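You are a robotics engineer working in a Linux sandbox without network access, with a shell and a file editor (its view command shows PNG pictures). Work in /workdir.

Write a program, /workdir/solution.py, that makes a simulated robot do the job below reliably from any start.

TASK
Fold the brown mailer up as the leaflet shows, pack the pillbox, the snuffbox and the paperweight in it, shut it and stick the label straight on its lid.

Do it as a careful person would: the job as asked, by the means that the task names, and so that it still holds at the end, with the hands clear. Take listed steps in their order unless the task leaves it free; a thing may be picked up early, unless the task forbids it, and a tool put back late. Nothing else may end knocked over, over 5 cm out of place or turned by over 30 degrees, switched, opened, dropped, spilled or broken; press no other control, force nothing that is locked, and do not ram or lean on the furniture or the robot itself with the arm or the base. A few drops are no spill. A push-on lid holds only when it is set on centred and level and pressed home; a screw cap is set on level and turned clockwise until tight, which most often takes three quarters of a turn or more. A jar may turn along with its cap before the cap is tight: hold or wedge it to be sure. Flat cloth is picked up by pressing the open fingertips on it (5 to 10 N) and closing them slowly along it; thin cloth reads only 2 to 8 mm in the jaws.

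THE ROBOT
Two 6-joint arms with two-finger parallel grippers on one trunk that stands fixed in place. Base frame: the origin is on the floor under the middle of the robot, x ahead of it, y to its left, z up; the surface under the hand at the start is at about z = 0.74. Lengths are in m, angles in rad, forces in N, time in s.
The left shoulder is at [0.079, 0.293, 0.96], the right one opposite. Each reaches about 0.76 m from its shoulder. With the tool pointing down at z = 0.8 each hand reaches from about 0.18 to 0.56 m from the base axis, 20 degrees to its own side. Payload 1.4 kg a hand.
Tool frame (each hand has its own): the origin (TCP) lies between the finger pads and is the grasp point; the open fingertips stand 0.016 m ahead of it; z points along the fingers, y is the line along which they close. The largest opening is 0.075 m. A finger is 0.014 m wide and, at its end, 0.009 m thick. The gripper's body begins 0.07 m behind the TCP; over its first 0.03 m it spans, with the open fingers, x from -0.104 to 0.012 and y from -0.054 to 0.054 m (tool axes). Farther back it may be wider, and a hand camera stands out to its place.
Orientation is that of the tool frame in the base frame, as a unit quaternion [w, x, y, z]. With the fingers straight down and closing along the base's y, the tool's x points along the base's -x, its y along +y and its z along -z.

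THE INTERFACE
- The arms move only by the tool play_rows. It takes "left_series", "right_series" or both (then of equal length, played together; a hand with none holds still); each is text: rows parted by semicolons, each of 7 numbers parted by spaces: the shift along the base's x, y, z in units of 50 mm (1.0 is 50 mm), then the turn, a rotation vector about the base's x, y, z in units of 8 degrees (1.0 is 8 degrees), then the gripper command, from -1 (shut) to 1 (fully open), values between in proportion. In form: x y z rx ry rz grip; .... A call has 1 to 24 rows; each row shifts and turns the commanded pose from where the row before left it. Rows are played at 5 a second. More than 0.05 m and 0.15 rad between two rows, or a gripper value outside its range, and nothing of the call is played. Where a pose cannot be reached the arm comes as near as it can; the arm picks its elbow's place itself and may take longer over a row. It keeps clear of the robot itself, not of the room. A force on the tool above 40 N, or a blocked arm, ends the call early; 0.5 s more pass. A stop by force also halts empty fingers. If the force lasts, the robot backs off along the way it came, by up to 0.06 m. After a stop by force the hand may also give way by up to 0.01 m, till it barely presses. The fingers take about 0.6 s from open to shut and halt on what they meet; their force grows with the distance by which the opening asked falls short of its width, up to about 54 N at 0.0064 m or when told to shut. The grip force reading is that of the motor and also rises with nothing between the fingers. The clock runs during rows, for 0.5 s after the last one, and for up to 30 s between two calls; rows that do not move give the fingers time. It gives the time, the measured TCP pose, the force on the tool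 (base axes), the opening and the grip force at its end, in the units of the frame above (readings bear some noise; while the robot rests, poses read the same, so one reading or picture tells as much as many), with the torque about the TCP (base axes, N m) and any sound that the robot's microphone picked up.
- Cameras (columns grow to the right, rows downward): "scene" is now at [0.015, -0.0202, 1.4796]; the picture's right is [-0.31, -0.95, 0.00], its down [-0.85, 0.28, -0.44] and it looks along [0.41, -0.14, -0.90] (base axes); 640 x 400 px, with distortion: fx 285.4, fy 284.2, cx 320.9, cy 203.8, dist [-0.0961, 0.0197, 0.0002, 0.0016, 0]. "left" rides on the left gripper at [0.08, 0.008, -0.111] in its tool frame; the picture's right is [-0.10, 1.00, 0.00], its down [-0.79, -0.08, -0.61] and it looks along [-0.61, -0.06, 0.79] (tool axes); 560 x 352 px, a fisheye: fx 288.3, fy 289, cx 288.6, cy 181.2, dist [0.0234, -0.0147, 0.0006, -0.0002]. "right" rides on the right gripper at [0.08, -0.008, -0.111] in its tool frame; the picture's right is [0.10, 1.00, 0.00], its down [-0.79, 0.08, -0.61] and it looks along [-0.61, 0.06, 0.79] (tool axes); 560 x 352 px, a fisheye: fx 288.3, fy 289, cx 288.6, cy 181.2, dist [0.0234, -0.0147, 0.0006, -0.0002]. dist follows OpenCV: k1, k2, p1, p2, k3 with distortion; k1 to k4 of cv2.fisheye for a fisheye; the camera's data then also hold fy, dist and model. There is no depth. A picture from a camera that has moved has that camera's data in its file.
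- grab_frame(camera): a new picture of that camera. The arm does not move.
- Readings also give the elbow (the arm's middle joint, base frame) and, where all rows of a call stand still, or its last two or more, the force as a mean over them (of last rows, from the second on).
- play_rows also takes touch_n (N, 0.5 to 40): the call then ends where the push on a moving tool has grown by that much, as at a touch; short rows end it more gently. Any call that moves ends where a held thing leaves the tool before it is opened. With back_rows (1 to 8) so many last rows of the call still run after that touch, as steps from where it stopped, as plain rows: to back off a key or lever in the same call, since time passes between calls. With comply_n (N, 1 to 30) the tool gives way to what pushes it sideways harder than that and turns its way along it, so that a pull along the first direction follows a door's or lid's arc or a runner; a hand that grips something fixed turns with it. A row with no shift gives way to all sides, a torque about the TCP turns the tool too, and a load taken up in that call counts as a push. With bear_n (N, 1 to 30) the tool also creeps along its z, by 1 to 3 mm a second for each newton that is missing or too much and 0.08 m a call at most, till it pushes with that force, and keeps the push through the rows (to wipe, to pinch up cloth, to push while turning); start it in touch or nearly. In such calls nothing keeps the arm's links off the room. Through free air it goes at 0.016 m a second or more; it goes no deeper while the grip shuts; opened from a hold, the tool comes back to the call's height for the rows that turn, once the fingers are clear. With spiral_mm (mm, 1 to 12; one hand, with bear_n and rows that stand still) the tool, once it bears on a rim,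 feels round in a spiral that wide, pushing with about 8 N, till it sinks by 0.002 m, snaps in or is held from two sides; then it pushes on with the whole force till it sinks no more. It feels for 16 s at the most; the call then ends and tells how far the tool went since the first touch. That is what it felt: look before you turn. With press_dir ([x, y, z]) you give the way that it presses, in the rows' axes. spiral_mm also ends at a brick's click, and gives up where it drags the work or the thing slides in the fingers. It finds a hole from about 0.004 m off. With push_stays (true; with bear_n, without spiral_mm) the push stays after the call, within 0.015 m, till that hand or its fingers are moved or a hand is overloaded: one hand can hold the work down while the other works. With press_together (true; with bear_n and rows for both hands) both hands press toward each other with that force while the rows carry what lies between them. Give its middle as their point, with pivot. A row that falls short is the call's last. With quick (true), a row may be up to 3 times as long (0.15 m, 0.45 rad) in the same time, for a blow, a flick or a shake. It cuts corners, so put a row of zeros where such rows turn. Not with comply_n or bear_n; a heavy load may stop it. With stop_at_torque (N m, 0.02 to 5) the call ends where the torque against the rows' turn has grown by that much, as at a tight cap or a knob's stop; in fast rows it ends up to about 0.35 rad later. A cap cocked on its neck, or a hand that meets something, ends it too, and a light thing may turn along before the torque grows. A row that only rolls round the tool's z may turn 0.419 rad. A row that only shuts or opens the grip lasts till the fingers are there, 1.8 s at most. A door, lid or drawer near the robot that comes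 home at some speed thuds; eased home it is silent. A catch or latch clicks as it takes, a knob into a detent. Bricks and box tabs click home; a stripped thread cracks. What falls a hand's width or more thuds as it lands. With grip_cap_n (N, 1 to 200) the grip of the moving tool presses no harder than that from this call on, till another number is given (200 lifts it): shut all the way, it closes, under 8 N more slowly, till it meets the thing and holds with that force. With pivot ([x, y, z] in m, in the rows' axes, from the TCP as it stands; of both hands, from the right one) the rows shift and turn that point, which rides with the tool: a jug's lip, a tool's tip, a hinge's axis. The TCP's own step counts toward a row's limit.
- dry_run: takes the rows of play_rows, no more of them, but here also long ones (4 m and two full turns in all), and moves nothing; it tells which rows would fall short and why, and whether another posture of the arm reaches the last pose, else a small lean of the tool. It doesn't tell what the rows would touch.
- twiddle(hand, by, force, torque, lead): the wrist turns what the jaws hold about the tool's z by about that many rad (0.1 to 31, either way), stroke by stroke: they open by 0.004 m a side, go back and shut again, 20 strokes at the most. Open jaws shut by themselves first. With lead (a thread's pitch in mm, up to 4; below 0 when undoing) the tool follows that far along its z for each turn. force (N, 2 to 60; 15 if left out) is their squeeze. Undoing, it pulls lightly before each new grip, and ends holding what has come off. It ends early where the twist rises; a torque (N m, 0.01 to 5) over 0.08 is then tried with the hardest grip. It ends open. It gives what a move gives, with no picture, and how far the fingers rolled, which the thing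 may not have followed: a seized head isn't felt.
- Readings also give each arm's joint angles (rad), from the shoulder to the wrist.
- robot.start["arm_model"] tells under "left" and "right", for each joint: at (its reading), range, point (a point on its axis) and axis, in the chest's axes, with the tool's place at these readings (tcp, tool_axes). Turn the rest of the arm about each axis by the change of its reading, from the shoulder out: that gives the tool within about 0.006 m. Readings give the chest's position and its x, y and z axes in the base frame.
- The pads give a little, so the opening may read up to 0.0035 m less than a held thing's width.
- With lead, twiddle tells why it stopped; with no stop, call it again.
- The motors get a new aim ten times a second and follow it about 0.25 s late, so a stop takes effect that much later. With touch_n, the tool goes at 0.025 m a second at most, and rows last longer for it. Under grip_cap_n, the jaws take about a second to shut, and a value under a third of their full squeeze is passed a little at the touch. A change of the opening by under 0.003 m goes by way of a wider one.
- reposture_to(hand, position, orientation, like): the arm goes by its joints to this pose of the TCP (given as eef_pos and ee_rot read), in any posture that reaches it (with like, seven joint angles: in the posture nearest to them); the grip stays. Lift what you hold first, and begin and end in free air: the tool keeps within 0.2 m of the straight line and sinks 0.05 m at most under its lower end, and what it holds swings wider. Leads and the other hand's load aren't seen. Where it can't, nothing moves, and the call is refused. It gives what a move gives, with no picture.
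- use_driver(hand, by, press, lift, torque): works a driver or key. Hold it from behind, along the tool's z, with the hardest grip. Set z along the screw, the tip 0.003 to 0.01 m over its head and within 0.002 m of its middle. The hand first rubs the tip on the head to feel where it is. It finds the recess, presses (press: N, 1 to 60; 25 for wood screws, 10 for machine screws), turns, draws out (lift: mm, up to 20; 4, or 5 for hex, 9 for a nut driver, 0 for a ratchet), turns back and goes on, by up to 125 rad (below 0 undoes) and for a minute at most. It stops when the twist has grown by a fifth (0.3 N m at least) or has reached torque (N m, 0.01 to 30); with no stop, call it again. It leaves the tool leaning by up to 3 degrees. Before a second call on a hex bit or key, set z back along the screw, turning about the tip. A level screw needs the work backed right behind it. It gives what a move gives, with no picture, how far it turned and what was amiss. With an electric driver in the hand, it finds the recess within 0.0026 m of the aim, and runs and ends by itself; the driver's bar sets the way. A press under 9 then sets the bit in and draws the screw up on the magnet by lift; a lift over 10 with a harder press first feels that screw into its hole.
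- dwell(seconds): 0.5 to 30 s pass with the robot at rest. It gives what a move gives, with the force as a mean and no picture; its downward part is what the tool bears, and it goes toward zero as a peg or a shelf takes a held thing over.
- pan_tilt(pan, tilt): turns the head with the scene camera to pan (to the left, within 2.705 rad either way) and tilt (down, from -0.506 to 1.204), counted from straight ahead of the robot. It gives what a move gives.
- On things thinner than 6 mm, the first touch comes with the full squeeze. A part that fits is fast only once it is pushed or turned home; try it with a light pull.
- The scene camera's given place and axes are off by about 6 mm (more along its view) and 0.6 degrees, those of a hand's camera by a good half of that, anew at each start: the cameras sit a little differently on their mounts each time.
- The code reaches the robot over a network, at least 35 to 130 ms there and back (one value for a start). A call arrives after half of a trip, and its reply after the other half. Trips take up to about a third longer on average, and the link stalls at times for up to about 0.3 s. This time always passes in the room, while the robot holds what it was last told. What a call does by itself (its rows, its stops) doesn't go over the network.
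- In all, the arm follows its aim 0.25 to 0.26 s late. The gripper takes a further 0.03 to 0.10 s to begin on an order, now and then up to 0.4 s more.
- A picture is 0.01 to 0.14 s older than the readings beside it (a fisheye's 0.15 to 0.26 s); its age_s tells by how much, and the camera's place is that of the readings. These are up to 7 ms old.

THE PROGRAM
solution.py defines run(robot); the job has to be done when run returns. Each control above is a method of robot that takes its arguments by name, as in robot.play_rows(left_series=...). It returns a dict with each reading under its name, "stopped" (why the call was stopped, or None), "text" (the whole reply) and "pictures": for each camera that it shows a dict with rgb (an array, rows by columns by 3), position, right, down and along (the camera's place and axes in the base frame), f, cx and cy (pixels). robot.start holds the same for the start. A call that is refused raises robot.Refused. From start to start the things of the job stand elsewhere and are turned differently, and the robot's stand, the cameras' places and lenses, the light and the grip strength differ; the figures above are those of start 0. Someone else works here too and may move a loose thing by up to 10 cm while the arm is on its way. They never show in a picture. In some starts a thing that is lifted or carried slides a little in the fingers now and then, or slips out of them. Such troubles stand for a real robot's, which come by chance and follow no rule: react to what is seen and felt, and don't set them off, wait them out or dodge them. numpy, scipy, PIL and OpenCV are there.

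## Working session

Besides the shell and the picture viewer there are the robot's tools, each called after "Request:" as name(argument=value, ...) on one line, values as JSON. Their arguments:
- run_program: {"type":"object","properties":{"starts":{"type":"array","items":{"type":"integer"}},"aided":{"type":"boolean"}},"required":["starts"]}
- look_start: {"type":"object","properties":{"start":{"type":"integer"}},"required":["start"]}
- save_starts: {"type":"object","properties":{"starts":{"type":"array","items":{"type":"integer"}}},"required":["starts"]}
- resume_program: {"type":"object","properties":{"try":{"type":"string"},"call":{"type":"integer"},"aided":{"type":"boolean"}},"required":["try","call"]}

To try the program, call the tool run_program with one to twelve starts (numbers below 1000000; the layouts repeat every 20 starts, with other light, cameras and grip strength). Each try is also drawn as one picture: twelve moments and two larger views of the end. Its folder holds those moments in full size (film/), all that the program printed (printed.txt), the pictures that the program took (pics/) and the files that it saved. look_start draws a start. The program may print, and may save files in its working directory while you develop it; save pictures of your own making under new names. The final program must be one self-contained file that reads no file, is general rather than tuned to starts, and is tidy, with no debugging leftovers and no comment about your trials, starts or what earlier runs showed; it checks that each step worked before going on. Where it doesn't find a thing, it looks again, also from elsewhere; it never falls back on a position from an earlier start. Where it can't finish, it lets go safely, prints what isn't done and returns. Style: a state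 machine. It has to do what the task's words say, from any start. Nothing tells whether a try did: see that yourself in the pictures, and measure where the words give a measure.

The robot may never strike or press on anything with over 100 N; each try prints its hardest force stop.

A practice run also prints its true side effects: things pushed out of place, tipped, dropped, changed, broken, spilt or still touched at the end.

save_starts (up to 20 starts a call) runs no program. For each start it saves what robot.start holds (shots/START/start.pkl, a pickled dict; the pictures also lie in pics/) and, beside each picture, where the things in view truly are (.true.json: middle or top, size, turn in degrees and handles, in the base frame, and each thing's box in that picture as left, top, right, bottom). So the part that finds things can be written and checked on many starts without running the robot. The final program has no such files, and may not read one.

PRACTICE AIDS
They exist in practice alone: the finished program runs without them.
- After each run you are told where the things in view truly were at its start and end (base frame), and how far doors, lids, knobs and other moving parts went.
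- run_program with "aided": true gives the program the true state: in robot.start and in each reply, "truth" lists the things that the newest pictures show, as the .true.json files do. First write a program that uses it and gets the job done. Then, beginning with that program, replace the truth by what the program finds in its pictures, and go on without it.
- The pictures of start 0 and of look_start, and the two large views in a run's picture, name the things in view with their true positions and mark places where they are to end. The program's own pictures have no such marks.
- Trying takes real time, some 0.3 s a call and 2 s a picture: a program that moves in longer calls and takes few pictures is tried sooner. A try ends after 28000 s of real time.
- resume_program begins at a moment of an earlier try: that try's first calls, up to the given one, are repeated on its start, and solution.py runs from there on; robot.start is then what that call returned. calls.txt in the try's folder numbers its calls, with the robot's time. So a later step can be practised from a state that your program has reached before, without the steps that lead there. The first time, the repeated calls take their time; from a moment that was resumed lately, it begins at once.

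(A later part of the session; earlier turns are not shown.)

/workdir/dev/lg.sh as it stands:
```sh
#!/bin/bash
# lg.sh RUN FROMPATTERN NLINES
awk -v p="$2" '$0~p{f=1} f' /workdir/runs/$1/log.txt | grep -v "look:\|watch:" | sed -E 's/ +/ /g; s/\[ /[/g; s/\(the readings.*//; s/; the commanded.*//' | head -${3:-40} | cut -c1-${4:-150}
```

```bash
cd /workdir && dev/lg.sh 095_start152 "== shut_lid" 140 190; cat src/j_label.py
```

```text
== shut_lid from call 440 t=956 real=1764: F=90 B=91 lid=92 tuck=88 LFe=89 LBe=90 Lw=89 Lo=90 Lt=82 Li=97 RFe=89 RBe=89 Rw=89 Ro=90 Rt=82 Ri=97 | (402.2 40.7 -7.3)
 472 slide_box:15 l[1 116 99] d[-1 -1 4] g0 r[0 114 103] d[0 1 0] g0 | F=90 B=91 lid=92 tuck=88 Lw=89 Rw=89 | (402.2 40.7 -7.3)
 474 slide_box:16 l[-52 59 93] d[0 -2 0] g0 r[95 135 91] d[1 -3 2] g0 | F=90 B=91 lid=92 tuck=88 Lw=89 Rw=89 | (422.6 -2.1 30.1)
 475 fly:3 l[-90 99 220] d[1 -1 0] g74 r[0 212 221] d[-1 -2 -1] g74 | F=90 B=91 lid=92 tuck=88 Lw=89 Rw=89 | (422.6 -2.1 30.1)
 SEEN q353 0.7s F=88 B=91 lid=90 tuck=85 (419.0 -2.9 29.5) err(-4 -1 -0.6) 
 GAPE -1
== turn_box from call 471 t=975 real=1805: F=90 B=91 lid=92 tuck=88 LFe=89 LBe=90 Lw=89 Lo=90 Lt=82 Li=97 RFe=89 RBe=89 Rw=89 Ro=90 Rt=82 Ri=97 | (422.6 -2.1 30.1)
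 480 take_label:3 l[-6 176 219] d[0 -1 1] g74 | F=90 B=91 lid=92 tuck=88 Lw=89 Rw=89 | (422.6 -2.1 30.1)
 481 look_at_label:3 r[-271 128 119] d[-2 1 1] g74 | F=90 B=91 lid=92 tuck=88 Lw=89 Rw=89 | (422.6 -2.1 30.1)
 MOVED brown mailer 47 mm [0.423, -0.002, 0.741] -60.0 0 call 483
 LABEL label (245.0 -249.4 -35.5) err [-6. 1.] 0
 488 take_label:3 r[-280 115 72] d[0 0 0] g39 | F=90 B=91 lid=92 tuck=88 Lw=89 Rw=89 | (422.7 -2.1 30.1)
 489 take_label:4 r[-284 105 86] d[0 -1 -2] g0 | F=90 B=91 lid=92 tuck=88 Lw=89 Rw=89 | (422.7 -2.1 30.1)
 490 take_label:5 r[-284 105 86] d[0 -1 -2] g0 | F=90 B=91 lid=92 tuck=88 Lw=89 Rw=89 | (422.7 -2.1 30.1)
 491 take_label:6 r[-279 118 164] d[1 0 1] g0 | F=90 B=91 lid=92 tuck=88 Lw=89 Rw=89 | (422.7 -2.1 30.1)
 492 take_label:11 r[-28 28 126] d[1 -2 1] g0 | F=90 B=91 lid=92 tuck=88 Lw=89 Rw=89 | (422.9 -1.8 30.2)
== take_label from call 479 t=1002 real=1853: F=90 B=91 lid=92 tuck=88 LFe=89 LBe=90 Lw=89 Lo=90 Lt=82 Li=97 RFe=89 RBe=89 Rw=89 Ro=90 Rt=82 Ri=97 | (422.9 -1.8 30.2)
 SLIP (-0.3 -5.7 -1.0) Hold(roll=90, slant=30, pitch=55)
 [call 495] None ['right hand out of reach, approached as far as the arm can: row 4 (row 4: the arm would meet the other arm; short by 0.005 m and 0.0 rad)']
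 496 lay_label:7 STOP r[-19 24 118] d[0 0 -1] g0 | F=90 B=91 lid=92 tuck=88 Lw=89 Rw=89 | (422.9 -1.8 30.2)
 [call 497] None ['left hand out of reach, approached as far as the arm can: row 1 (row 1: the arm would meet the other arm; short by 0.031 m and 0.087 rad)']
 498 hold_down:7 STOP l[-5 171 218] d[0 0 0] g0 | F=90 B=91 lid=92 tuck=88 Lw=89 Rw=89 | (422.9 -1.8 30.2)
LET GO f.hold, slip)
 ~~~~~~~~~^^^^^^^^^^^^^^^^^^^^^^^^^^^
 File "solution.py", line 1946, in lay_label
 hold_down(rig, left, label_spot(66), att, 8, above=(0, 0, 50))
 ~~~~~~~~~^^^^^^^^^^^^^^^^^^^^^^^^^^^^^^^^^^^^^^^^^^^^^^^^^^^^^
 File "solution.py", line 1077, in hold_down
 raise OutOfReach(f'the {side.hand} hand cannot hold the mailer down')
<run_path>.OutOfReach: the left hand cannot hold the mailer down

 499 let_go:4 l[-7 171 218] d[1 0 1] g0 | F=90 B=91 lid=92 tuck=88 Lw=89 Rw=89 | (422.9 -1.8 30.2)
 500 let_go:8 l[-6 171 217] d[1 1 1] g11 | F=90 B=91 lid=92 tuck=88 Lw=89 Rw=89 | (422.9 -1.8 30.2)
 501 let_go:9 l[-6 187 255] d[1 0 0] g11 | F=90 B=91 lid=92 tuck=88 Lw=89 Rw=89 | (422.9 -1.8 30.2)
 502 let_go:4 r[-19 23 117] d[0 1 0] g0 | F=90 B=91 lid=92 tuck=88 Lw=89 Rw=89 | (422.9 -1.8 30.2)
 503 let_go:8 r[-20 23 117] d[1 1 0] g11 | F=90 B=91 lid=92 tuck=88 Lw=89 Rw=89 | (422.9 -1.8 30.2)
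 504 let_go:9 r[-50 7 135] d[2 -2 2] g11 | F=90 B=91 lid=92 tuck=88 Lw=89 Rw=89 | (422.9 -1.8 30.2)
 505 fly:3 l[44 439 230] d[-2 0 0] g11 r[-353 256 230] d[2 2 0] g11 | F=90 B=91 lid=92 tuck=88 Lw=89 Rw=89 | (422.9 -1.8 30.2)
 506 fly:3 l[-8 174 220] d[2 0 0] g75 r[-123 123 221] d[-1 0 -1] g74 | F=90 B=91 lid=92 tuck=88 Lw=89 Rw=89 | (422.9 -1.8 30.2)
 SEEN q352 0.6s F=89 B=91 lid=91 tuck=84 (418.3 -2.4 29.7) err(-5 -1 -0.5) 
 GAPE 0
== stick_label from call 492 t=1021 real=1898: F=90 B=91 lid=92 tuck=88 LFe=89 LBe=90 Lw=89 Lo=90 Lt=82 Li=97 RFe=89 RBe=89 Rw=89 Ro=90 Rt=82 Ri=97 | (422.8 -1.7 30.2)
 SLIP None Hold(roll=90, slant=30, pitch=55)
== stick_label from call 510 t=1021 real=1902: F=90 B=91 lid=92 tuck=88 LFe=89 LBe=90 Lw=89 Lo=90 Lt=82 Li=97 RFe=89 RBe=89 Rw=89 Ro=90 Rt=82 Ri=97 | (422.8 -1.7 30.2)
 513 take_label:3 l[-6 172 220] d[0 2 0] g75 | F=90 B=91 lid=92 tuck=88 Lw=89 Rw=89 | (422.8 -1.7 30.2)
 514 look_at_label:3 r[-272 128 120] d[-1 1 1] g74 | F=90 B=91 lid=92 tuck=88 Lw=89 Rw=89 | (422.8 -1.7 30.2)
 LABEL label None
 517 fly:3 l[44 438 229] d[0 0 1] g75 r[-353 257 232] d[1 1 -2] g74 | F=90 B=91 lid=92 tuck=88 Lw=89 Rw=89 | (422.9 -1.8 30.2)
 LABEL label (400.7 -325.9 -77.6) err [-50. 35.] 0
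== take_label from call 512 t=1030 real=1914: F=90 B=91 lid=92 tuck=88 LFe=89 LBe=90 Lw=89 Lo=90 Lt=82 Li=97 RFe=89 RBe=89 Rw=89 Ro=90 Rt=82 Ri=97 | (422.9 -1.8 30.2)
 519 take_label:3 l[-5 172 219] d[-1 3 1] g75 | F=90 B=91 lid=92 tuck=88 Lw=89 Rw=89 | (422.9 -1.8 30.2)
 520 look_at_label:3 r[-176 275 118] d[1 -2 2] g74 | F=90 B=91 lid=92 tuck=88 Lw=89 Rw=89 | (422.9 -1.8 30.2)
 LABEL label None
 523 fly:3 l[43 437 230] d[1 1 0] g75 r[-353 258 229] d[1 -1 1] g74 | F=90 B=91 lid=92 tuck=88 Lw=89 Rw=89 | (422.8 -1.6 30.1)
 LABEL label (400.7 -325.9 -77.7) err [-50. 35.] 0
== take_label from call 518 t=1040 real=1928: F=90 B=91 lid=92 tuck=88 LFe=89 LBe=90 Lw=89 Lo=90 Lt=82 Li=97 RFe=89 RBe=89 Rw=89 Ro=90 Rt=82 Ri=97 | (422.8 -1.6 30.1)
 525 take_label:3 l[-8 177 219] d[2 -2 1] g75 | F=90 B=91 lid=92 tuck=88 Lw=89 Rw=89 | (422.8 -1.6 30.2)
 526 look_at_label:3 r[-174 272 120] d[-1 1 0] g74 | F=90 B=91 lid=92 tuck=88 Lw=89 Rw=89 | (422.8 -1.6 30.2)
 LABEL label None
 529 fly:3 l[40 438 229] d[4 0 1] g75 r[-353 259 229] d[2 -2 1] g74 | F=90 B=91 lid=92 tuck=88 Lw=89 Rw=89 | (422.9 -1.7 30.1)
 LABEL label (400.7 -325.9 -77.6) err [-50. 35.] 0
== take_label from call 524 t=1050 real=1940: F=90 B=91 lid=92 tuck=88 LFe=89 LBe=90 Lw=89 Lo=90 Lt=82 Li=97 RFe=89 RBe=89 Rw=89 Ro=90 Rt=82 Ri=97 | (422.9 -1.7 30.1)
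FAILURE could not take the label
spent {'play_rows': (370, 1280), 'pan_tilt': (3, 4), 'grab_frame': (130, 298), 'dwell': (18, 196), 'reposture_to': (6, 11), 'dry_run': (3, 5)}
repeats {'clear the table': 3, 'slide the mailer into place': 2, 'raise the front wall': 2, 'roll in the right wall': 4, 'rolls': 2, 'roll in the left wall': 3, 'take the label': 5}


# ---------------------------------------------------------------- the label

LABEL_DEPTH, OVERHANG = 8, 24
LABEL_PLACE = np.array([2, -26, LID_HEIGHT + CARD / 2])
LAY_PITCH, OVER_LID = 55, (8, 70)
LAY = [(24.5, 50), (24.5, 41), (18, 30), (14, 20), (12.3, 13), (11.5, 8.5)]

Hold = namedtuple('Hold', 'roll slant pitch')


def label_pose(place, hold, along, up):
    """The tip pose for the right hand with the near end of a label between its jaws; `along` counts from that end."""
    axes = about(EY, -hold.pitch) @ attitude(hold.roll, hold.slant, 90)
    return place * Pose(np.array([along - LABEL_LENGTH / 2, 0, up]) * MM, axes)


def label_place(box):
    return box * Pose(LABEL_PLACE * MM)


def scoop(label, hold):
    """Legs that bring the lower finger under the label's free end, and lift that end while the jaws shut."""
    finger, jaws = np.array([sind(hold.pitch), -cosd(hold.pitch)]), np.array([cosd(hold.pitch), sind(hold.pitch)])
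    wide, bend = max(20, (7 - LABEL_DEPTH * finger[1]) / jaws[1]), 0.66 * (90 - hold.pitch)
    touch = LABEL_DEPTH * finger
    tips = [((-5, 30), wide + 6), ((-5, touch[1] - 4), wide + 6), (touch - (0, 4), wide + 6)]
    tips += [(touch + OVERHANG * np.array([1 - cosd(bend * share), sind(bend * share)]), wide * (1 - share)) for share in (0, 0.5, 1)]
    return [Leg(label_pose(label, hold, *(tip + gap / 2 * jaws)), gap * MM) for tip, gap in tips]


def label_in_hand(tip, hold):
    """Where a label that is held so should be; it droops a little."""
    end = tip * label_pose(Pose(), hold, LABEL_LENGTH / 2, 0).inverse() * Pose(R=about(EY, 93 - hold.pitch))
    return end * Pose((LABEL_LENGTH / 2 - LABEL_DEPTH) * MM * EX)


def approach_label(rig, legs):
    rows = rig.swing('right', legs[0].pose.shifted(0.03 * EZ), legs[0].gap)
    return rows + rig.line('right', legs[:3], 0.04, after=rows[-1])


def choose_hold(rig, label, box):
    """The flattest way to hold the label that leaves room, both on the feeder and over the lid."""
    arm, holds = rig.arms['right'], []
    for roll in (-90, 90):
        for slant in range(-30, 31, 15):
            laying = Hold(roll, slant, LAY_PITCH)
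            laid = min(arm.room(label_pose(label_place(box), laying, *key)) for key in (LAY[-1], (-25, 14), OVER_LID))
            for pitch in (55, 45, 35, 25, 15):
                hold = laying._replace(pitch=pitch)
                poses = [leg.pose for leg in scoop(label, hold)[1:3]] + [label_pose(label, hold, 25, 90)]
                room = min(laid, 0.016, *map(arm.room, poses))
                if room > -0.002:
                    holds.append((room - 0.00008 * abs(slant) - 0.0005 * (LAY_PITCH - pitch) - 0.002 * (roll > 0), hold))
    for _, hold in sorted(holds, reverse=True):
        if rig.in_reach('right', approach_label(rig, scoop(label, hold))):
            return hold
    raise Failure('could not reach the label')


def take_label(rig, label, hold):
    """Pinch the label's free end and peel it off the feeder."""
    legs = scoop(label, hold)
    rig.play({'right': approach_label(rig, legs)})
    rig.move('right', legs[3:], 0.008)
    rig.grip('right', 0)
    rig.move('right', [label_pose(label, hold, *key) for key in ((17, 27), (25, 55), (25, 90))], 0.04)


def label_spot(along, aside=0):
    """A point over the label's place, in the left side's terms."""
    return LABEL_PLACE + (along - LABEL_LENGTH / 2, aside, 1)


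def lay_label(rig, box, hold, slip):
    """Set the label's far end on the lid, lay the rest down, pin it with the other hand and draw the jaws off it."""
    place, left, att = label_place(box) * slip.inverse(), Side(box, 'left'), (75, 20, 36)

    def leg(along, up, gap=0):
        return Leg(label_pose(place, hold, along, up), gap * MM)

    rig.move('right', [leg(*key) for key in LAY], 0.03)
    hold_down(rig, left, label_spot(66), att, 8, above=(0, 0, 50))
    rig.move('left', [left.leg(label_spot(64) + 9 * EZ, att), left.leg(label_spot(47) + 10 * EZ, att), left.leg(label_spot(47), att, -10 * EZ)], 0.05)
    rig.move('right', [leg(12.5, 11.5, 8)], 0.01)
    rig.grip('right', 0.008)
    rig.move('right', [leg(-12, 11.5, 8)], 0.02)
    rig.move('right', [leg(-25, 14, 8), leg(-25, 50, 8)], 0.04)
    rig.play({'left': let_up(rig, 'left', 0.04 * EZ)})


def press_label(rig, box):
    """Dab the whole label down, from the part that sticks towards its ends."""
    left, att, legs = Side(box, 'left'), tilted(20, 12), []
    for gap, stops in ((3, (42, 30, 18, 6, 56, 69)), (29, (69, 56, 43, 30, 18, 6))):
        for along in stops:
            over = left.leg(label_spot(along) + 9 * EZ, att, gap=gap)
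            legs += [over, left.leg(label_spot(along), att, -8 * EZ), over]
    rows = rig.swing('left', legs[0].pose.shifted(0.04 * EZ), legs[0].gap)
    rig.play({'left': rows + rig.line('left', legs + [legs[-1].pose.shifted(0.06 * EZ)], 0.04, after=rows[-1])})
```

```bash
cd /workdir && cat src/b_rig.py src/j_zeyes.py
```

```text
# ------------------------------------------------------------------ motion

ROW_TIME = 0.2
ROWS_PER_CALL = 24
JOINT_STIFFNESS = np.array([80, 80, 80, 10, 14, 10.0])
JOINT_DRAG = np.array([0.004, 0.005, 0.004, 0.005, 0.005, 0.004])
MOST_LEAD = 0.22
NO_PUSH = np.zeros(6)
FEEDER_SIZE = np.array([120, 118, 75]) * MM

Leg = namedtuple('Leg', 'pose gap push', defaults=(None, None))
Row = namedtuple('Row', 'joints gap push')

OUT, UP, AWAY = (0, 60, 15), (0, 10, 70), (0, 90, 90)
DETOURS = [(None, None), (OUT, None), (None, OUT), (UP, None), (None, UP), (OUT, OUT), (UP, UP), (OUT, UP), (UP, OUT), (AWAY, AWAY)]


def series(steps):
    """Steps of the tool pose with gripper commands, in the form and units of the robot's rows."""
    units = np.repeat([0.05, np.radians(8), 1], [3, 3, 1])
    return '; '.join(' '.join(f'{number:.5f}' for number in step / units) for step in steps)


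class Rig:
    """Moves the two hands through true poses and takes pictures with true camera poses.

    The joints are soft, so a wanted push is turned into a command that lies beyond the wanted place.
    """

    def __init__(self, robot):
        self.robot = robot
        self.reply = robot.start
        self.arms = {hand: Arm(hand, robot.start) for hand in HANDS}
        self.row = {hand: Row(self.arms[hand].home, OPENING, NO_PUSH) for hand in HANDS}
        self.command = {hand: self.arms[hand].home for hand in HANDS}
        self.heading = {hand: np.zeros(6) for hand in HANDS}
        self.scene_error = Pose()
        self.feeder = None
        self.card = np.zeros((1, 3))
        self.clicked = False

    def joints(self, hand):
        arm = self.arms[hand]
        w, x, y, z = self.reply[hand + '_ee_rot']
        tip = Pose(self.reply[hand + '_eef_pos'], Rotation.from_quat([x, y, z, w]).as_matrix()) * TIP
        return arm.solve(tip, np.array(self.reply[hand + '_joint angles'])[JOINTS], true=False, margin=-0.1)[0]

    def tip(self, hand):
        """Where the fingertips are."""
        return self.arms[hand].true_pose(self.joints(hand))

    def aimed(self, hand):
        """Where the fingertips are meant to be."""
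        return self.arms[hand].true_pose(self.row[hand].joints)

    def opening(self, hand):
        return self.reply[hand + '_finger_gap']

    def room(self, hand, poses):
        """The least room (m) that a hand has at these poses, the label feeder included."""
        hull = self.feeder.local(np.vstack([pose.apply(np.vstack([HAND_HULL, finger_hull(0)])) for pose in poses]))
        return min((np.abs(hull) - FEEDER_SIZE / 2).max(axis=1).min(), *(self.arms[hand].room(pose) for pose in poses))

    def line(self, hand, legs, speed=0.08, spin=35.0, after=None, least=1):
        """Rows along straight legs, each a Pose or a Leg."""
        arm, last, rows = self.arms[hand], after or self.row[hand], []
        here = arm.true_pose(last.joints)
        for leg in legs:
            goal, gap, push = leg if isinstance(leg, Leg) else Leg(leg)
            goal = goal or here
            gap = last.gap if gap is None else gap
            push = last.push if push is None else np.asarray(push, float)
            step, q = here.step_to(goal), last.joints
            seconds = max(np.linalg.norm(step[:3]) / speed, np.degrees(np.linalg.norm(step[3:])) / spin,
                          np.linalg.norm(push[:3] - last.push[:3]) / 20)
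            count = max(least, int(np.ceil(seconds / ROW_TIME - 1e-6)))
            for share in np.arange(1, count + 1) / count:
                q, miss = arm.solve(here.nudged(step * share), q)
                if miss > 0.002:
                    raise OutOfReach(f'the {hand} hand cannot reach {goal.p.round(3)}')
                rows.append(Row(q, last.gap + (gap - last.gap) * share, last.push + (push - last.push) * share))
            here, last = goal, rows[-1]
        return rows

    def together(self, legs, speed=0.08):
        """Rows for {hand: legs} in which the hands end each leg at the same time."""
        rows = {hand: [self.row[hand]] for hand in legs}
        for pair in zip(*legs.values()):
            count = max(len(self.line(hand, [leg], speed, after=rows[hand][-1])) for hand, leg in zip(legs, pair))
            for hand, leg in zip(legs, pair):
                rows[hand] += self.line(hand, [leg], speed, after=rows[hand][-1], least=count)
        return {hand: rows[hand][1:] for hand in legs}

    def turn_joints(self, hand, goal, gap, before):
        """Rows that take the hand to the goal by turning all joints evenly."""
        arm, first = self.arms[hand], before.joints
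        last, miss = arm.solve(goal, first)
        if miss > 0.0001:
            last, miss = min((last, miss), arm.solve(goal, arm.home), key=lambda found: found[1])
        if miss > 0.002:
            raise OutOfReach(f'the {hand} hand cannot reach {goal.p.round(3)}')
        poses = [arm.read_pose(first + (last - first) * t) for t in np.linspace(0, 1, 9)]
        steps = np.array([a.step_to(b) for a, b in zip(poses, poses[1:])]) * 8
        count = int(max(np.linalg.norm(steps[:, :3], axis=1).max() / 0.035,
                        np.linalg.norm(steps[:, 3:], axis=1).max() / 0.12)) + 1
        return [Row(first + (last - first) * k / count, gap, NO_PUSH) for k in range(1, count + 1)]

    def swing(self, hand, goal, gap=None, after=None):
        """Rows that take the hand to the goal through free air, by a detour if the mailer is in the way. The fingers open late."""
        arm, before, best = self.arms[hand], after or self.row[hand], (-np.inf, None)
        start, gap = arm.true_pose(before.joints), before.gap if gap is None else gap
        narrow = min(gap, before.gap)
        enough = min(0.02, *hand_distances([start], narrow, self.card), *hand_distances([goal], gap, self.card)) - 0.002
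        for detour in DETOURS:
            stops = [pose.shifted(np.multiply(shift, (MM, SIDE[hand] * MM, MM))) for pose, shift in zip((start, goal), detour) if shift]
            if any(arm.room(stop) < 0 for stop in stops):
                continue
            rows = [before]
            for stop in stops + [goal]:
                rows += self.turn_joints(hand, stop, gap, rows[-1])
            way = [arm.true_pose(q) for a, b in zip(rows, rows[1:]) for q in ((a.joints + b.joints) / 2, b.joints)]
            early = int(0.65 * (len(rows) - 1))
            room = min(hand_distances(way[:2 * early + 1], narrow, self.card).min(), hand_distances(way[2 * early:], gap, self.card).min())
            if room > best[0] + 0.002:
                best = room, [row._replace(gap=narrow) for row in rows[1:early + 1]] + rows[early + 1:]
            if room > enough:
                break
        return best[1]

    def steps(self, hand, rows):
        """The joint commands for the rows, and the steps of the tool pose and gripper commands that give them."""
        arm, commands, steps = self.arms[hand], [], []
        for row in rows:
            tip, points, axes = arm.chain(row.joints)
            self.heading[hand] = np.clip(self.heading[hand] + (row.joints - self.row[hand].joints) / 0.003, -1, 1)
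            lead = np.c_[np.cross(axes, tip.p - points), axes] @ row.push / JOINT_STIFFNESS
            command = row.joints + lead / max(1.0, np.abs(lead).max() / MOST_LEAD) + self.heading[hand] * JOINT_DRAG
            command = np.clip(command, arm.limits[:, 0] + 0.012, arm.limits[:, 1] - 0.012)
            here, there = (arm.read_pose(q) * TIP.inverse() for q in (self.command[hand], command))
            steps.append(np.r_[here.step_to(there), np.clip(2 * row.gap / OPENING - 1, -1, 1)])
            commands.append(command)
            self.row[hand], self.command[hand] = row, command
        return commands, steps

    def in_reach(self, hand, rows):
        """Whether the robot itself finds that it can play these rows."""
        kept = self.row[hand], self.command[hand], self.heading[hand]
        _, steps = self.steps(hand, rows[::-1 - len(rows) // ROWS_PER_CALL][::-1])
        self.row[hand], self.command[hand], self.heading[hand] = kept
        return 'short' not in self.robot.dry_run(**{hand + '_series': series(steps)})['text']

    def play(self, rows, carrying=False, resumes=3, **options):
        """Play {hand: rows} together. Tells whether all of them were played.

        The robot stops when something leaves a hand, and when the joints' friction adds too much to a push.
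        Unless the thing was being carried or a hand is off its course, the rows then go on, after a push more gently.
        """
        length = max(len(r) for r in rows.values())
        rows = {hand: r + [r[-1]] * (length - len(r)) for hand, r in rows.items()}
        commands, steps = zip(*(self.steps(hand, r) for hand, r in rows.items()))
        steps = np.array(steps)
        size = np.maximum(np.linalg.norm(steps[..., :3], axis=2) / 0.048, np.linalg.norm(steps[..., 3:6], axis=2) / 0.145)
        parts = size.max(axis=0).astype(int) + 1
        steps[..., :6] /= parts[:, None]
        steps, source = np.repeat(steps, parts, axis=1), np.repeat(np.arange(length), parts)
        for first in range(0, steps.shape[1], ROWS_PER_CALL):
            call = {hand + '_series': series(part[first:first + ROWS_PER_CALL]) for hand, part in zip(rows, steps)}
            self.reply = self.robot.play_rows(**call, **options)
            self.clicked |= 'click' in self.reply['text']
            stop = self.reply['stopped'] or ''
            row = re.search(r'row (\d+)', stop) or re.search(r'out of reach.*?row (\d+)', self.reply['text'])
            last = source[first + int(row.group(1)) - 1] if row else length - 1
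            if stop:
                rest = {hand: [self.row[hand]] for hand in HANDS if self.row[hand].push.any()}
                rest |= {hand: r[min(last + 1, length - 1):] for hand, r in rows.items()}
                rubbed = 'passed its limit' in stop and all(self.is_near(hand, r[max(last - 3, 0):last + 1]) for hand, r in rows.items())
                for hand in HANDS:
                    self.settle(hand)
                if rubbed:
                    rest = {hand: [row._replace(push=0.85 * row.push) for row in r] for hand, r in rest.items()}
                go_on = rubbed or 'left the tool' in stop and not carrying
                return bool(go_on and resumes) and self.play(rest, carrying, resumes - 1, **options)
            if row:
                short = re.findall(r'(\w+) hand out of reach', self.reply['text'])
                for hand, command in zip(rows, commands):
                    self.row[hand], self.command[hand] = rows[hand][last], command[last]
                    if hand in short:
                        self.settle(hand)
                return False
        return True

    def is_near(self, hand, rows, within=0.03):
        tip = self.tip(hand).p
        return min(np.linalg.norm(self.arms[hand].true_pose(row.joints).p - tip) for row in rows) < within

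    def settle(self, hand):
        """After a stop, command the pose that the hand has, so that the command is known again."""
        q = self.command[hand] = self.joints(hand)
        self.row[hand] = Row(q, self.row[hand].gap, NO_PUSH)
        try:
            self.reply = self.robot.reposture_to(hand=hand, position=self.reply[hand + '_eef_pos'], orientation=self.reply[hand + '_ee_rot'],
                                                 like=self.reply[hand + '_joint angles'])
        except self.robot.Refused:
            pass

    def fly(self, goals, gap=None):
        """Swing the hands to {hand: pose}. A hand that doesn't get there starts afresh from where it is."""
        for _ in range(3):
            self.play({hand: self.swing(hand, goal, gap) for hand, goal in goals.items()})
            goals = {hand: goal for hand, goal in goals.items() if np.linalg.norm(self.tip(hand).p - goal.p) > 0.012}
            if not goals:
                return
            for hand in goals:
                self.settle(hand)

    def move(self, hand, legs, speed=0.08, spin=35.0, **options):
        return self.play({hand: self.line(hand, legs, speed, spin)}, **options)

    def grip(self, hand, gap, **options):
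        return self.play({hand: [self.row[hand]._replace(gap=gap)]}, **options)

    def look(self, camera, steady=False):
        if steady:
            self.grip(camera, self.row[camera].gap)
        picture = self.robot.grab_frame(camera=camera)['pictures'][camera]
        given = picture_pose(picture)
        if camera == 'scene':
            return View(picture, given * self.scene_error, camera)
        arm = self.arms[camera]
        q = arm.solve(given * arm.given_mount.inverse(), self.joints(camera), true=False, margin=-0.1)[0]
        view = View(picture, arm.true_pose(q) * arm.mount, camera)
        view.joints = q
        return view


# ------------------------------------------------------------------ looking

def watch_pose(box, hand):
    """A pose from which a hand's camera has the whole mailer in view."""
    level = Pose.level(max(box.p[0], 0.345), box.p[1], np.clip(box.yaw, -8, 8))
    return Side(level, hand).pose((-70, 160, 220), (25, -8, 22))


THING_AREA, LABEL_AREA = ((0.44, 0.2), (0.29, 0.42)), ((0.38, -0.38), (0.22, 0.24))


class Eyes:
    """Finds the things of the job in the cameras' pictures."""

    def __init__(self, rig):
        self.rig, self.views = rig, []

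    def find_blank(self, attempt):
        """The flat blank's pose by the scene camera, which is set right by it."""
        rig = self.rig
        rig.robot.pan_tilt(pan=(0, -0.25, 0.25, 0)[attempt % 4 - 1], tilt=1.12)
        view = rig.look('scene')
        blank, fit = search_blank(view, Pose.level(0.32, 0, 0), 0.27, np.arange(-48, 49, 4))
        for reaches in ((12, 8, 5, 3), (4, 3, 3)):
            camera, _ = camera_from_blank(view, blank, view.pose, reaches, (0.02, 0.03))
            if camera is None:
                return None
            seen = view.pose * camera.inverse() * blank
            blank = Pose.level(*view.on_level(view.project(seen.p)[None], TABLE_Z)[0, :2], seen.yaw)
        camera, _ = camera_from_blank(view, blank, view.pose, (4, 3, 3), (0.006, 0.01))
        if camera is None:
            return None
        rig.scene_error = rig.scene_error * view.pose.inverse() * camera
        return blank

    def watch(self, box):
        """Pictures of the mailer from both hands and the head."""
        rig = self.rig
        rig.fly({hand: watch_pose(box, hand) for hand in HANDS}, OPENING)
        return [rig.look('scene'), rig.look('left', steady=True), rig.look('right')]

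    def survey(self, mailer, expected, fixed):
        """The mailer as it is now. If it isn't seen where it should be, it is sought all over the table."""
        for attempt in range(3):
            self.views = self.watch(mailer.pose)
            seen, support = fit_mailer(self.views, mailer, expected, fixed)
            if support < 0.8 * WELL_SEEN:
                park(self.rig)
                guess = mailer.folded(expected) if attempt else mailer
                pose, _ = search_mailer(self.rig.look('scene'), guess, 0.22, mailer.pose.yaw + np.arange(-90, 91, 6))
                mailer = Mailer(pose, mailer.angles)
            elif attempt or np.linalg.norm(seen.pose.p - mailer.pose.p) < 0.07:
                return seen.folded({'lid': 180 - seen['back'] - lid_gape(self.views[1:], seen.pose)}) if is_shut(seen, NEARLY_SHUT) else seen
            else:
                mailer, self.rig.card = seen, Shape(seen).points()
        raise Failure('lost sight of the mailer')

    def glance(self, mailer, expected, fixed):
        """The mailer's pose by the head and the left hand while the right hand is at work on it, or None.

        It may have slid to or from the robot; `expected` gives, for a pose, the likely angles of the hinges in work.
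        """
        self.rig.fly({'left': watch_pose(mailer.pose, 'left')}, OPENING)
        views, fits = [self.rig.look('scene'), self.rig.look('left', steady=True)], []
        for slid in (0, -12, 12, -24, 24):
            pose = mailer.pose * Pose(slid * MM * EX)
            angles = expected(pose)
            fits.append(Fit(views, Mailer(pose, mailer.angles | angles | fixed)))
            fits[-1].refine((8, 5, 3, 3), [0.3 if name in fixed else 8 if name in angles else 2 for name in NAMES])
        fit = max(fits, key=lambda fit: fit.support().sum())
        return fit.mailer.pose if fit.support().sum() > WELL_SEEN else None

    def tour(self, hand, area, z):
        """Views of an area, each with the part to search: from the head with the hands parked, then also from a hand over it."""
        rig, (middle, reach) = self.rig, area
        park(rig)
        yield rig.look('scene'), middle, reach
        for share in ((0, 0), (-0.3, 0.45), (0.3, 0.3), (0, -0.45)):
            target = middle + np.multiply(share, reach) * (1, SIDE[hand])
            pose = looking_at(hand, np.r_[target, z], 0, 12, 180, 0.34)
            if rig.arms[hand].room(pose) > 0:
                rig.play({hand: rig.swing(hand, pose, OPENING)})
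                yield rig.look('scene'), middle, reach
                yield rig.look(hand, steady=True), target, 0.18

    def find_things(self):
        """Where each of the things to pack stands."""
        spots = {}
        for view, around, reach in self.tour('left', THING_AREA, TABLE_Z):
            for name in THINGS.keys() - spots.keys():
                spot, score = find_thing(view, name, around, reach)
                if score > 0.7:
                    spots[name] = spot
            if len(spots) == len(THINGS):
                return {name: spots[name] for name in THINGS}
        raise Failure('could not find the ' + ' and the '.join(THINGS.keys() - spots.keys()))

    def look_closely(self, name, spot, grasp):
        """A thing's pose from just before the grasp, or None if it isn't there."""
        rig = self.rig
        rig.fly({'left': grasp_pose(spot.p, grasp) * Pose((0, 0, -0.07))}, OPENING)
        view = rig.look('left', steady=True)
        for reach, least in ((0.045, 0.5), (0.12, 0.65)):
            found, score = find_thing(view, name, spot.p[:2], reach)
            if score > least:
                return found
        return None

    def find_label(self):
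        """The label's pose on its feeder."""
        for view, around, reach in self.tour('right', LABEL_AREA, LABEL_Z):
            label, score = find_label(view, around, reach)
            if score > 0.7:
                return label
        raise Failure('could not find the label')

    def look_at_label(self, label):
        """The label's pose from close by, or None if it isn't there."""
        rig = self.rig
        rig.play({'right': rig.swing('right', looking_at('right', label.p, label.yaw, 0, 0, 0.19), OPENING)})
        label, score = find_label(rig.look('right', steady=True), label.p[:2], 0.07)
        return label if score > 0.7 else None

    def label_slip(self, hold):
        """How the label lies in the right hand, against how it should, or None if it isn't there."""
        rig = self.rig
        meant = label_in_hand(rig.tip('right'), hold)
        fits = [fit_label(view, fit_label(view, meant)[0]) for view in (rig.look('scene'), rig.look('left'))]
        label, score = fits[0] if fits[0][1] > 0.4 else max(fits, key=lambda fit: fit[1])
        return None if score < 0.2 else meant.inverse() * label if score > 0.4 else Pose()

    def label_on_lid(self, box):
        """The label's pose against its place on the lid by the latest survey, or None if it isn't there."""
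        place = label_place(box)
        label, score = max((find_label(view, place.p[:2], 0.07, place.p[2]) for view in self.views), key=lambda found: min(found[1], 0.8))
        return place.inverse() * label if score > 0.6 else None
```

```bash
cd /workdir && dev/lg.sh 095_start158 "== fold_tuck" 200 170 | grep -v FELT | head -70; echo; dev/lg.sh 095_start145 "== fold_tuck" 5 170;  grep -h "^repeats" runs/095_*/log.txt
```

```text
== fold_tuck from call 415 t=860 real=1515: F=88 B=86 lid=1 tuck=46 LFe=89 LBe=89 Lw=86 Lo=90 Lt=86 Li=94 RFe=89 RBe=89 Rw=85 Ro=90 Rt=87 Ri=92 | (401.8 -4.6 -0.8)
 429 hold_down:7 l[-63 48 2] d[3 0 2] g0 | F=88 B=86 lid=1 tuck=46 Lw=86 Rw=85 | (403.1 -4.7 -1.2)
 430 wedge_tuck:11 r[67 4 197] d[0 1 -2] g61 | F=88 B=86 lid=1 tuck=46 Lw=86 Rw=85 | (403.1 -4.7 -1.2)
 431 wedge_tuck:12 r[38 6 135] d[-12 -1 2] g34 | F=88 B=86 lid=6 tuck=124 Lw=86 Rw=85 | (403.1 -4.8 -1.2)
 432 lower_lid:12 r[-7 7 108] d[13 -2 13] g35 | F=88 B=91 lid=33 tuck=126 Lw=86 Rw=85 | (402.6 -6.0 -1.4)
 433 lower_lid:12 r[-28 11 81] d[10 -6 16] g35 | F=88 B=91 lid=57 tuck=125 Lw=88 Rw=88 | (400.0 -10.8 -4.0)
 [call 434] stopped in row 3 (right hand): the held thing left the tool
 437 close_lid:11 r[-30 10 81] d[12 -5 17] g35 l[-88 96 62] d[0 -1 0] g0 | F=88 B=91 lid=58 tuck=121 Lw=88 Rw=88 | (401.1 -9.9 -4.4)
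 437 close_lid:11 l[-88 96 62] d[0 -1 0] g0 | F=88 B=91 lid=58 tuck=121 Lw=88 Rw=88 | (401.1 -9.9 -4.4)
 438 fly:3 l[-72 160 220] d[2 0 0] g75 | F=88 B=91 lid=58 tuck=121 Lw=88 Rw=88 | (401.0 -9.9 -4.4)
 GLANCE (402.5 -3.0 -1.3) -> (401.2 -7.4 -4.6) true (401.0 -10.0 -4.4)
 [call 442] stopped in row 4 (right hand): the held thing left the tool
 445 lower_lid:12 r[-35 7 71] d[2 0 -1] g34 | F=88 B=91 lid=67 tuck=113 Lw=88 Rw=88 | (405.1 -6.7 -3.6)
 445 lower_lid:12 r[-35 7 71] d[2 0 -1] g34 | F=88 B=91 lid=67 tuck=113 Lw=88 Rw=88 | (405.1 -6.7 -3.6)
 446 fly:3 l[-62 160 219] d[0 0 1] g75 | F=88 B=91 lid=67 tuck=113 Lw=88 Rw=88 | (405.1 -6.7 -3.6)
 GLANCE (401.2 -7.4 -4.6) -> (405.7 -4.1 -4.0) true (405.1 -6.8 -3.7)
 450 seat_lid:5 r[-37 11 57] d[-7 -7 1] g43 | F=83 B=89 lid=94 tuck=85 Lw=89 Rw=89 | (395.1 -10.0 -4.5)
 MOVED pillbox 22 mm [0.376, -0.067, 0.759] -144.0 10 call 451
 MOVED paperweight 22 mm [0.386, 0.054, 0.759] 111.0 10 call 451
 451 seat_lid:7 r[-43 5 49] d[10 -1 0] g26 | F=82 B=83 lid=100 tuck=85 Lw=89 Rw=89 | (399.7 -5.2 -5.5) t10
 453 seat_lid:9 r[-41 8 48] d[-3 -4 1] g46 | F=82 B=82 lid=100 tuck=84 Lw=89 Rw=89 | (389.9 -8.5 -6.9) t2
 MOVED pillbox 22 mm [0.34, -0.07, 0.754] -152.0 0 call 454
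 454 close_lid:19 r[-43 6 184] d[-1 -2 1] g75 | F=82 B=83 lid=85 tuck=86 Lw=88 Rw=88 | (376.0 -12.2 -13.3)
 455 fly:3 l[-69 160 219] d[-1 0 1] g75 r[-71 160 221] d[1 0 -1] g75 | F=82 B=83 lid=85 tuck=86 Lw=88 Rw=88 | (376.0 -12.1 -13.4)
 SEEN q354 2.3s F=83 B=82 lid=86 tuck=75 (375.5 -11.1 -13.9) err(-0 1 -0.5) tuck 74/86
 GAPE 13
== shut_lid from call 428 t=918 real=1646: F=82 B=83 lid=85 tuck=86 LFe=90 LBe=89 Lw=88 Lo=89 Lt=84 Li=95 RFe=90 RBe=89 Rw=88 Ro=89 Rt=84 Ri=95 | (376.0 -12.1 -13.4)
 460 slide_box:15 l[1 116 102] d[-1 -1 1] g0 r[0 114 102] d[0 1 1] g0 | F=82 B=83 lid=85 tuck=86 Lw=88 Rw=88 | (376.0 -12.1 -13.4)
 MOVED brown mailer 22 mm [0.396, -0.002, 0.741] -88.0 0 call 461
 MOVED pillbox 36 mm [0.376, -0.068, 0.754] -137.0 0 call 461
 462 slide_box:16 l[-16 132 92] d[0 -1 1] g0 r[42 102 92] d[0 -1 1] g0 | F=82 B=83 lid=85 tuck=86 Lw=88 Rw=88 | (396.4 -2.4 1.5)
 463 fly:3 l[-93 153 220] d[0 0 0] g74 r[-17 159 219] d[1 -2 1] g74 | F=82 B=83 lid=85 tuck=86 Lw=88 Rw=88 | (396.4 -2.4 1.5)
 SEEN q385 0.6s F=83 B=82 lid=85 tuck=75 (395.6 -0.7 1.2) err(-1 2 -0.3) tuck 75/86
 GAPE 13
== shut_lid from call 459 t=935 real=1678: F=83 B=83 lid=85 tuck=86 LFe=90 LBe=89 Lw=88 Lo=90 Lt=84 Li=95 RFe=89 RBe=89 Rw=88 Ro=89 Rt=84 Ri=95 | (396.4 -2.5 1.5)
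 468 press_lid:6 r[-30 8 52] d[3 -3 7] g0 | F=83 B=84 lid=99 tuck=79 Lw=89 Rw=89 | (396.4 -2.5 1.5)
 470 press_lid:8 r[-28 5 118] d[0 0 1] g0 | F=83 B=84 lid=85 tuck=87 Lw=88 Rw=88 | (396.2 -2.5 1.7)
 471 fly:3 l[-70 160 220] d[0 0 0] g74 r[-71 161 220] d[1 -1 0] g74 | F=83 B=84 lid=85 tuck=87 Lw=88 Rw=88 | (396.1 -2.5 1.7)
 SEEN q389 2.6s F=83 B=83 lid=86 tuck=77 (395.8 -1.4 1.2) err(-0 1 -0.5) tuck 77/87
 GAPE 11
== shut_lid from call 467 t=966 real=1737: F=83 B=84 lid=85 tuck=87 LFe=89 LBe=89 Lw=88 Lo=89 Lt=84 Li=95 RFe=89 RBe=89 Rw=88 Ro=89 Rt=84 Ri=95 | (396.1 -2.5 1.7)
 476 press_lid:6 r[-30 7 52] d[3 -2 6] g0 | F=83 B=84 lid=98 tuck=80 Lw=89 Rw=89 | (396.1 -2.5 1.7)
 478 press_lid:8 r[-29 5 117] d[1 0 2] g0 | F=83 B=84 lid=98 tuck=80 Lw=89 Rw=89 | (395.9 -2.5 1.8)
 479 fly:3 l[-70 160 221] d[0 0 -1] g74 r[-70 159 220] d[0 1 0] g74 | F=83 B=84 lid=98 tuck=80 Lw=89 Rw=89 | (396.0 -2.5 1.8)
 SEEN q407 2.6s F=83 B=83 lid=93 tuck=78 (395.9 -1.5 1.2) err(-0 1 -0.6) lid 92/98
 GAPE -1
== shut_lid from call 475 t=998 real=1807: F=83 B=84 lid=98 tuck=80 LFe=89 LBe=89 Lw=89 Lo=89 Lt=84 Li=95 RFe=89 RBe=89 Rw=89 Ro=89 Rt=84 Ri=95 | (396.0 -2.5 1.8)
 484 slide_box:15 l[-1 114 103] d[1 1 0] g0 r[0 115 103] d[0 0 0] g0 | F=83 B=84 lid=98 tuck=80 Lw=89 Rw=89 | (396.0 -2.5 1.8)
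 486 slide_box:16 l[-38 108 92] d[-1 -1 1] g0 r[76 105 91] d[1 -1 2] g0 | F=83 B=84 lid=91 tuck=85 Lw=89 Rw=89 | (418.9 -4.0 30.5)
 487 fly:3 l[-69 152 220] d[0 0 0] g74 r[-32 166 220] d[0 0 0] g74 | F=83 B=84 lid=91 tuck=85 Lw=89 Rw=89 | (418.9 -4.0 30.5)
 MOVED pillbox 56 mm [0.432, -0.071, 0.754] -109.0 0 call 491
 SEEN q406 0.6s F=83 B=84 lid=94 tuck=75 (418.8 -2.8 29.9) err(-0 1 -0.6) tuck 75/85
 GAPE 4
== turn_box from call 483 t=1016 real=1844: F=83 B=84 lid=91 tuck=85 LFe=89 LBe=89 Lw=89 Lo=89 Lt=84 Li=95 RFe=89 RBe=89 Rw=89 Ro=89 Rt=84 Ri=95 | (418.9 -4.0 30.5)
 492 take_label:3 l[-5 174 219] d[0 0 1] g74 | F=83 B=84 lid=91 tuck=85 Lw=89 Rw=89 | (418.9 -4.0 30.5)
 493 look_at_label:3 r[-134 400 121] d[1 -1 0] g74 | F=83 B=84 lid=91 tuck=85 Lw=89 Rw=89 | (418.9 -4.0 30.5)
 MOVED brown mailer 23 mm [0.419, -0.004, 0.741] -60.0 0 call 495
 LABEL label (503.3 -415.9 -30.8) err [-2. -1.] 0
 498 take_label:3 r[-144 380 77] d[-1 0 0] g26 | F=83 B=84 lid=91 tuck=85 Lw=89 Rw=89 | (419.0 -4.0 30.4)
 499 take_label:4 r[-145 377 86] d[-2 -2 -7] g0 | F=83 B=84 lid=91 tuck=85 Lw=89 Rw=89 | (419.0 -4.0 30.4)
 500 take_label:5 r[-145 377 86] d[-2 -2 -6] g0 | F=83 B=84 lid=91 tuck=85 Lw=89 Rw=89 | (419.0 -4.0 30.4)
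 501 take_label:6 r[-139 389 164] d[0 0 1] g0 | F=83 B=84 lid=91 tuck=85 Lw=89 Rw=89 | (419.0 -4.0 30.4)
 502 take_label:11 r[-27 26 126] d[0 0 1] g0 | F=83 B=84 lid=91 tuck=85 Lw=89 Rw=89 | (419.0 -4.0 30.4)
== take_label from call 491 t=1040 real=1885: F=83 B=84 lid=91 tuck=85 LFe=89 LBe=89 Lw=89 Lo=89 Lt=84 Li=95 RFe=89 RBe=89 Rw=89 Ro=89 Rt=84 Ri=95 | (419.0 -4.0 30.4)
 MOVED paperweight 20 mm [0.37, 0.035, 0.754] 148.0 0 call 504
 SLIP (-6.1 -0.2 0.7) Hold(roll=-90, slant=0, pitch=55)
 505 lay_label:7 r[-14 26 69] d[-4 0 -3] g0 | F=83 B=84 lid=92 tuck=85 Lw=89 Rw=89 | (419.2 -3.6 30.5)
 506 hold_down:7 l[29 -26 63] d[1 0 -4] g0 | F=83 B=84 lid=92 tuck=85 Lw=89 Rw=89 | (419.2 -3.6 30.5)
 [call 507] stopped in row 7 (left hand): the force on the tool passed its limit at 40 N 
 510 lay_label:9 l[13 -26 60] d[-2 0 -2] g0 | F=83 B=86 lid=97 tuck=82 Lw=89 Rw=89 | (419.2 -3.8 30.5)

== fold_tuck from call 556 t=1100 real=1985: F=89 B=83 lid=8 tuck=44 LFe=89 LBe=90 Lw=84 Lo=90 Lt=85 Li=94 RFe=90 RBe=89 Rw=85 Ro=90 Rt=75 Ri=104 | (391.6 -10.3 -0.3)
 570 hold_down:7 l[-63 51 0] d[3 -3 3] g0 | F=89 B=83 lid=8 tuck=44 Lw=84 Rw=85 | (391.7 -10.3 -0.2)
 571 wedge_tuck:11 r[61 4 194] d[0 1 0] g63 | F=89 B=83 lid=8 tuck=44 Lw=84 Rw=85 | (392.0 -10.2 0.0)
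 572 wedge_tuck:12 r[32 6 133] d[-10 -1 2] g34 | F=89 B=83 lid=20 tuck=121 Lw=84 Rw=85 | (392.0 -10.2 0.0)
 FELT [1 122 26 38]
repeats {'clear the table': 3, 'slide the mailer into place': 2, 'roll in the right wall': 4, 'rolls': 2, 'roll in the left wall': 3, 'pack the snuffbox': 2}
repeats {'clear the table': 4, 'slide the mailer into place': 2, 'roll in the right wall': 4, 'rolls': 2, 'roll in the left wall': 3}
repeats {'clear the table': 4, 'slide the blank into place': 2, 'slide the mailer into place': 3, 'roll in the right wall': 4, 'rolls': 3, 'roll in the left wall': 4}
repeats {'clear the table': 3, 'slide the blank into place': 2, 'slide the mailer into place': 2, 'roll in the right wall': 4, 'rolls': 2, 'roll in the left wall': 3}
repeats {'clear the table': 3, 'slide the blank into place': 2, 'slide the mailer into place': 4, 'roll in the right wall': 7, 'nudges': 4, 'rolls': 5, 'roll in the left wall': 6}
repeats {'clear the table': 3, 'slide the blank into place': 2, 'slide the mailer into place': 2, 'roll in the right wall': 4, 'rolls': 2, 'roll in the left wall': 3}
repeats {'clear the table': 3, 'lift the back wall': 2, 'slide the mailer into place': 3, 'roll in the right wall': 5, 'raise the right wall': 2, 'rolls': 2, 'roll in the left wall': 3, 'keep the lid shut': 4}
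repeats {'clear the table': 3, 'slide the blank into place': 2, 'slide the mailer into place': 3, 'roll in the right wall': 4, 'rolls': 2, 'roll in the left wall': 3}
repeats {'clear the table': 3, 'slide the mailer into place': 2, 'raise the front wall': 2, 'roll in the right wall': 4, 'rolls': 2, 'roll in the left wall': 3, 'take the label': 5}
repeats {'clear the table': 3, 'slide the mailer into place': 2, 'raise the front wall': 2, 'roll in the right wall': 4, 'rolls': 2, 'roll in the left wall': 3}
repeats {'clear the table': 3, 'slide the mailer into place': 2, 'roll in the right wall': 4, 'rolls': 2, 'roll in the left wall': 3, 'shut the lid': 4}
repeats {'clear the table': 3, 'slide the mailer into place': 2, 'roll in the right wall': 4, 'rolls': 2, 'roll in the left wall': 3}
```

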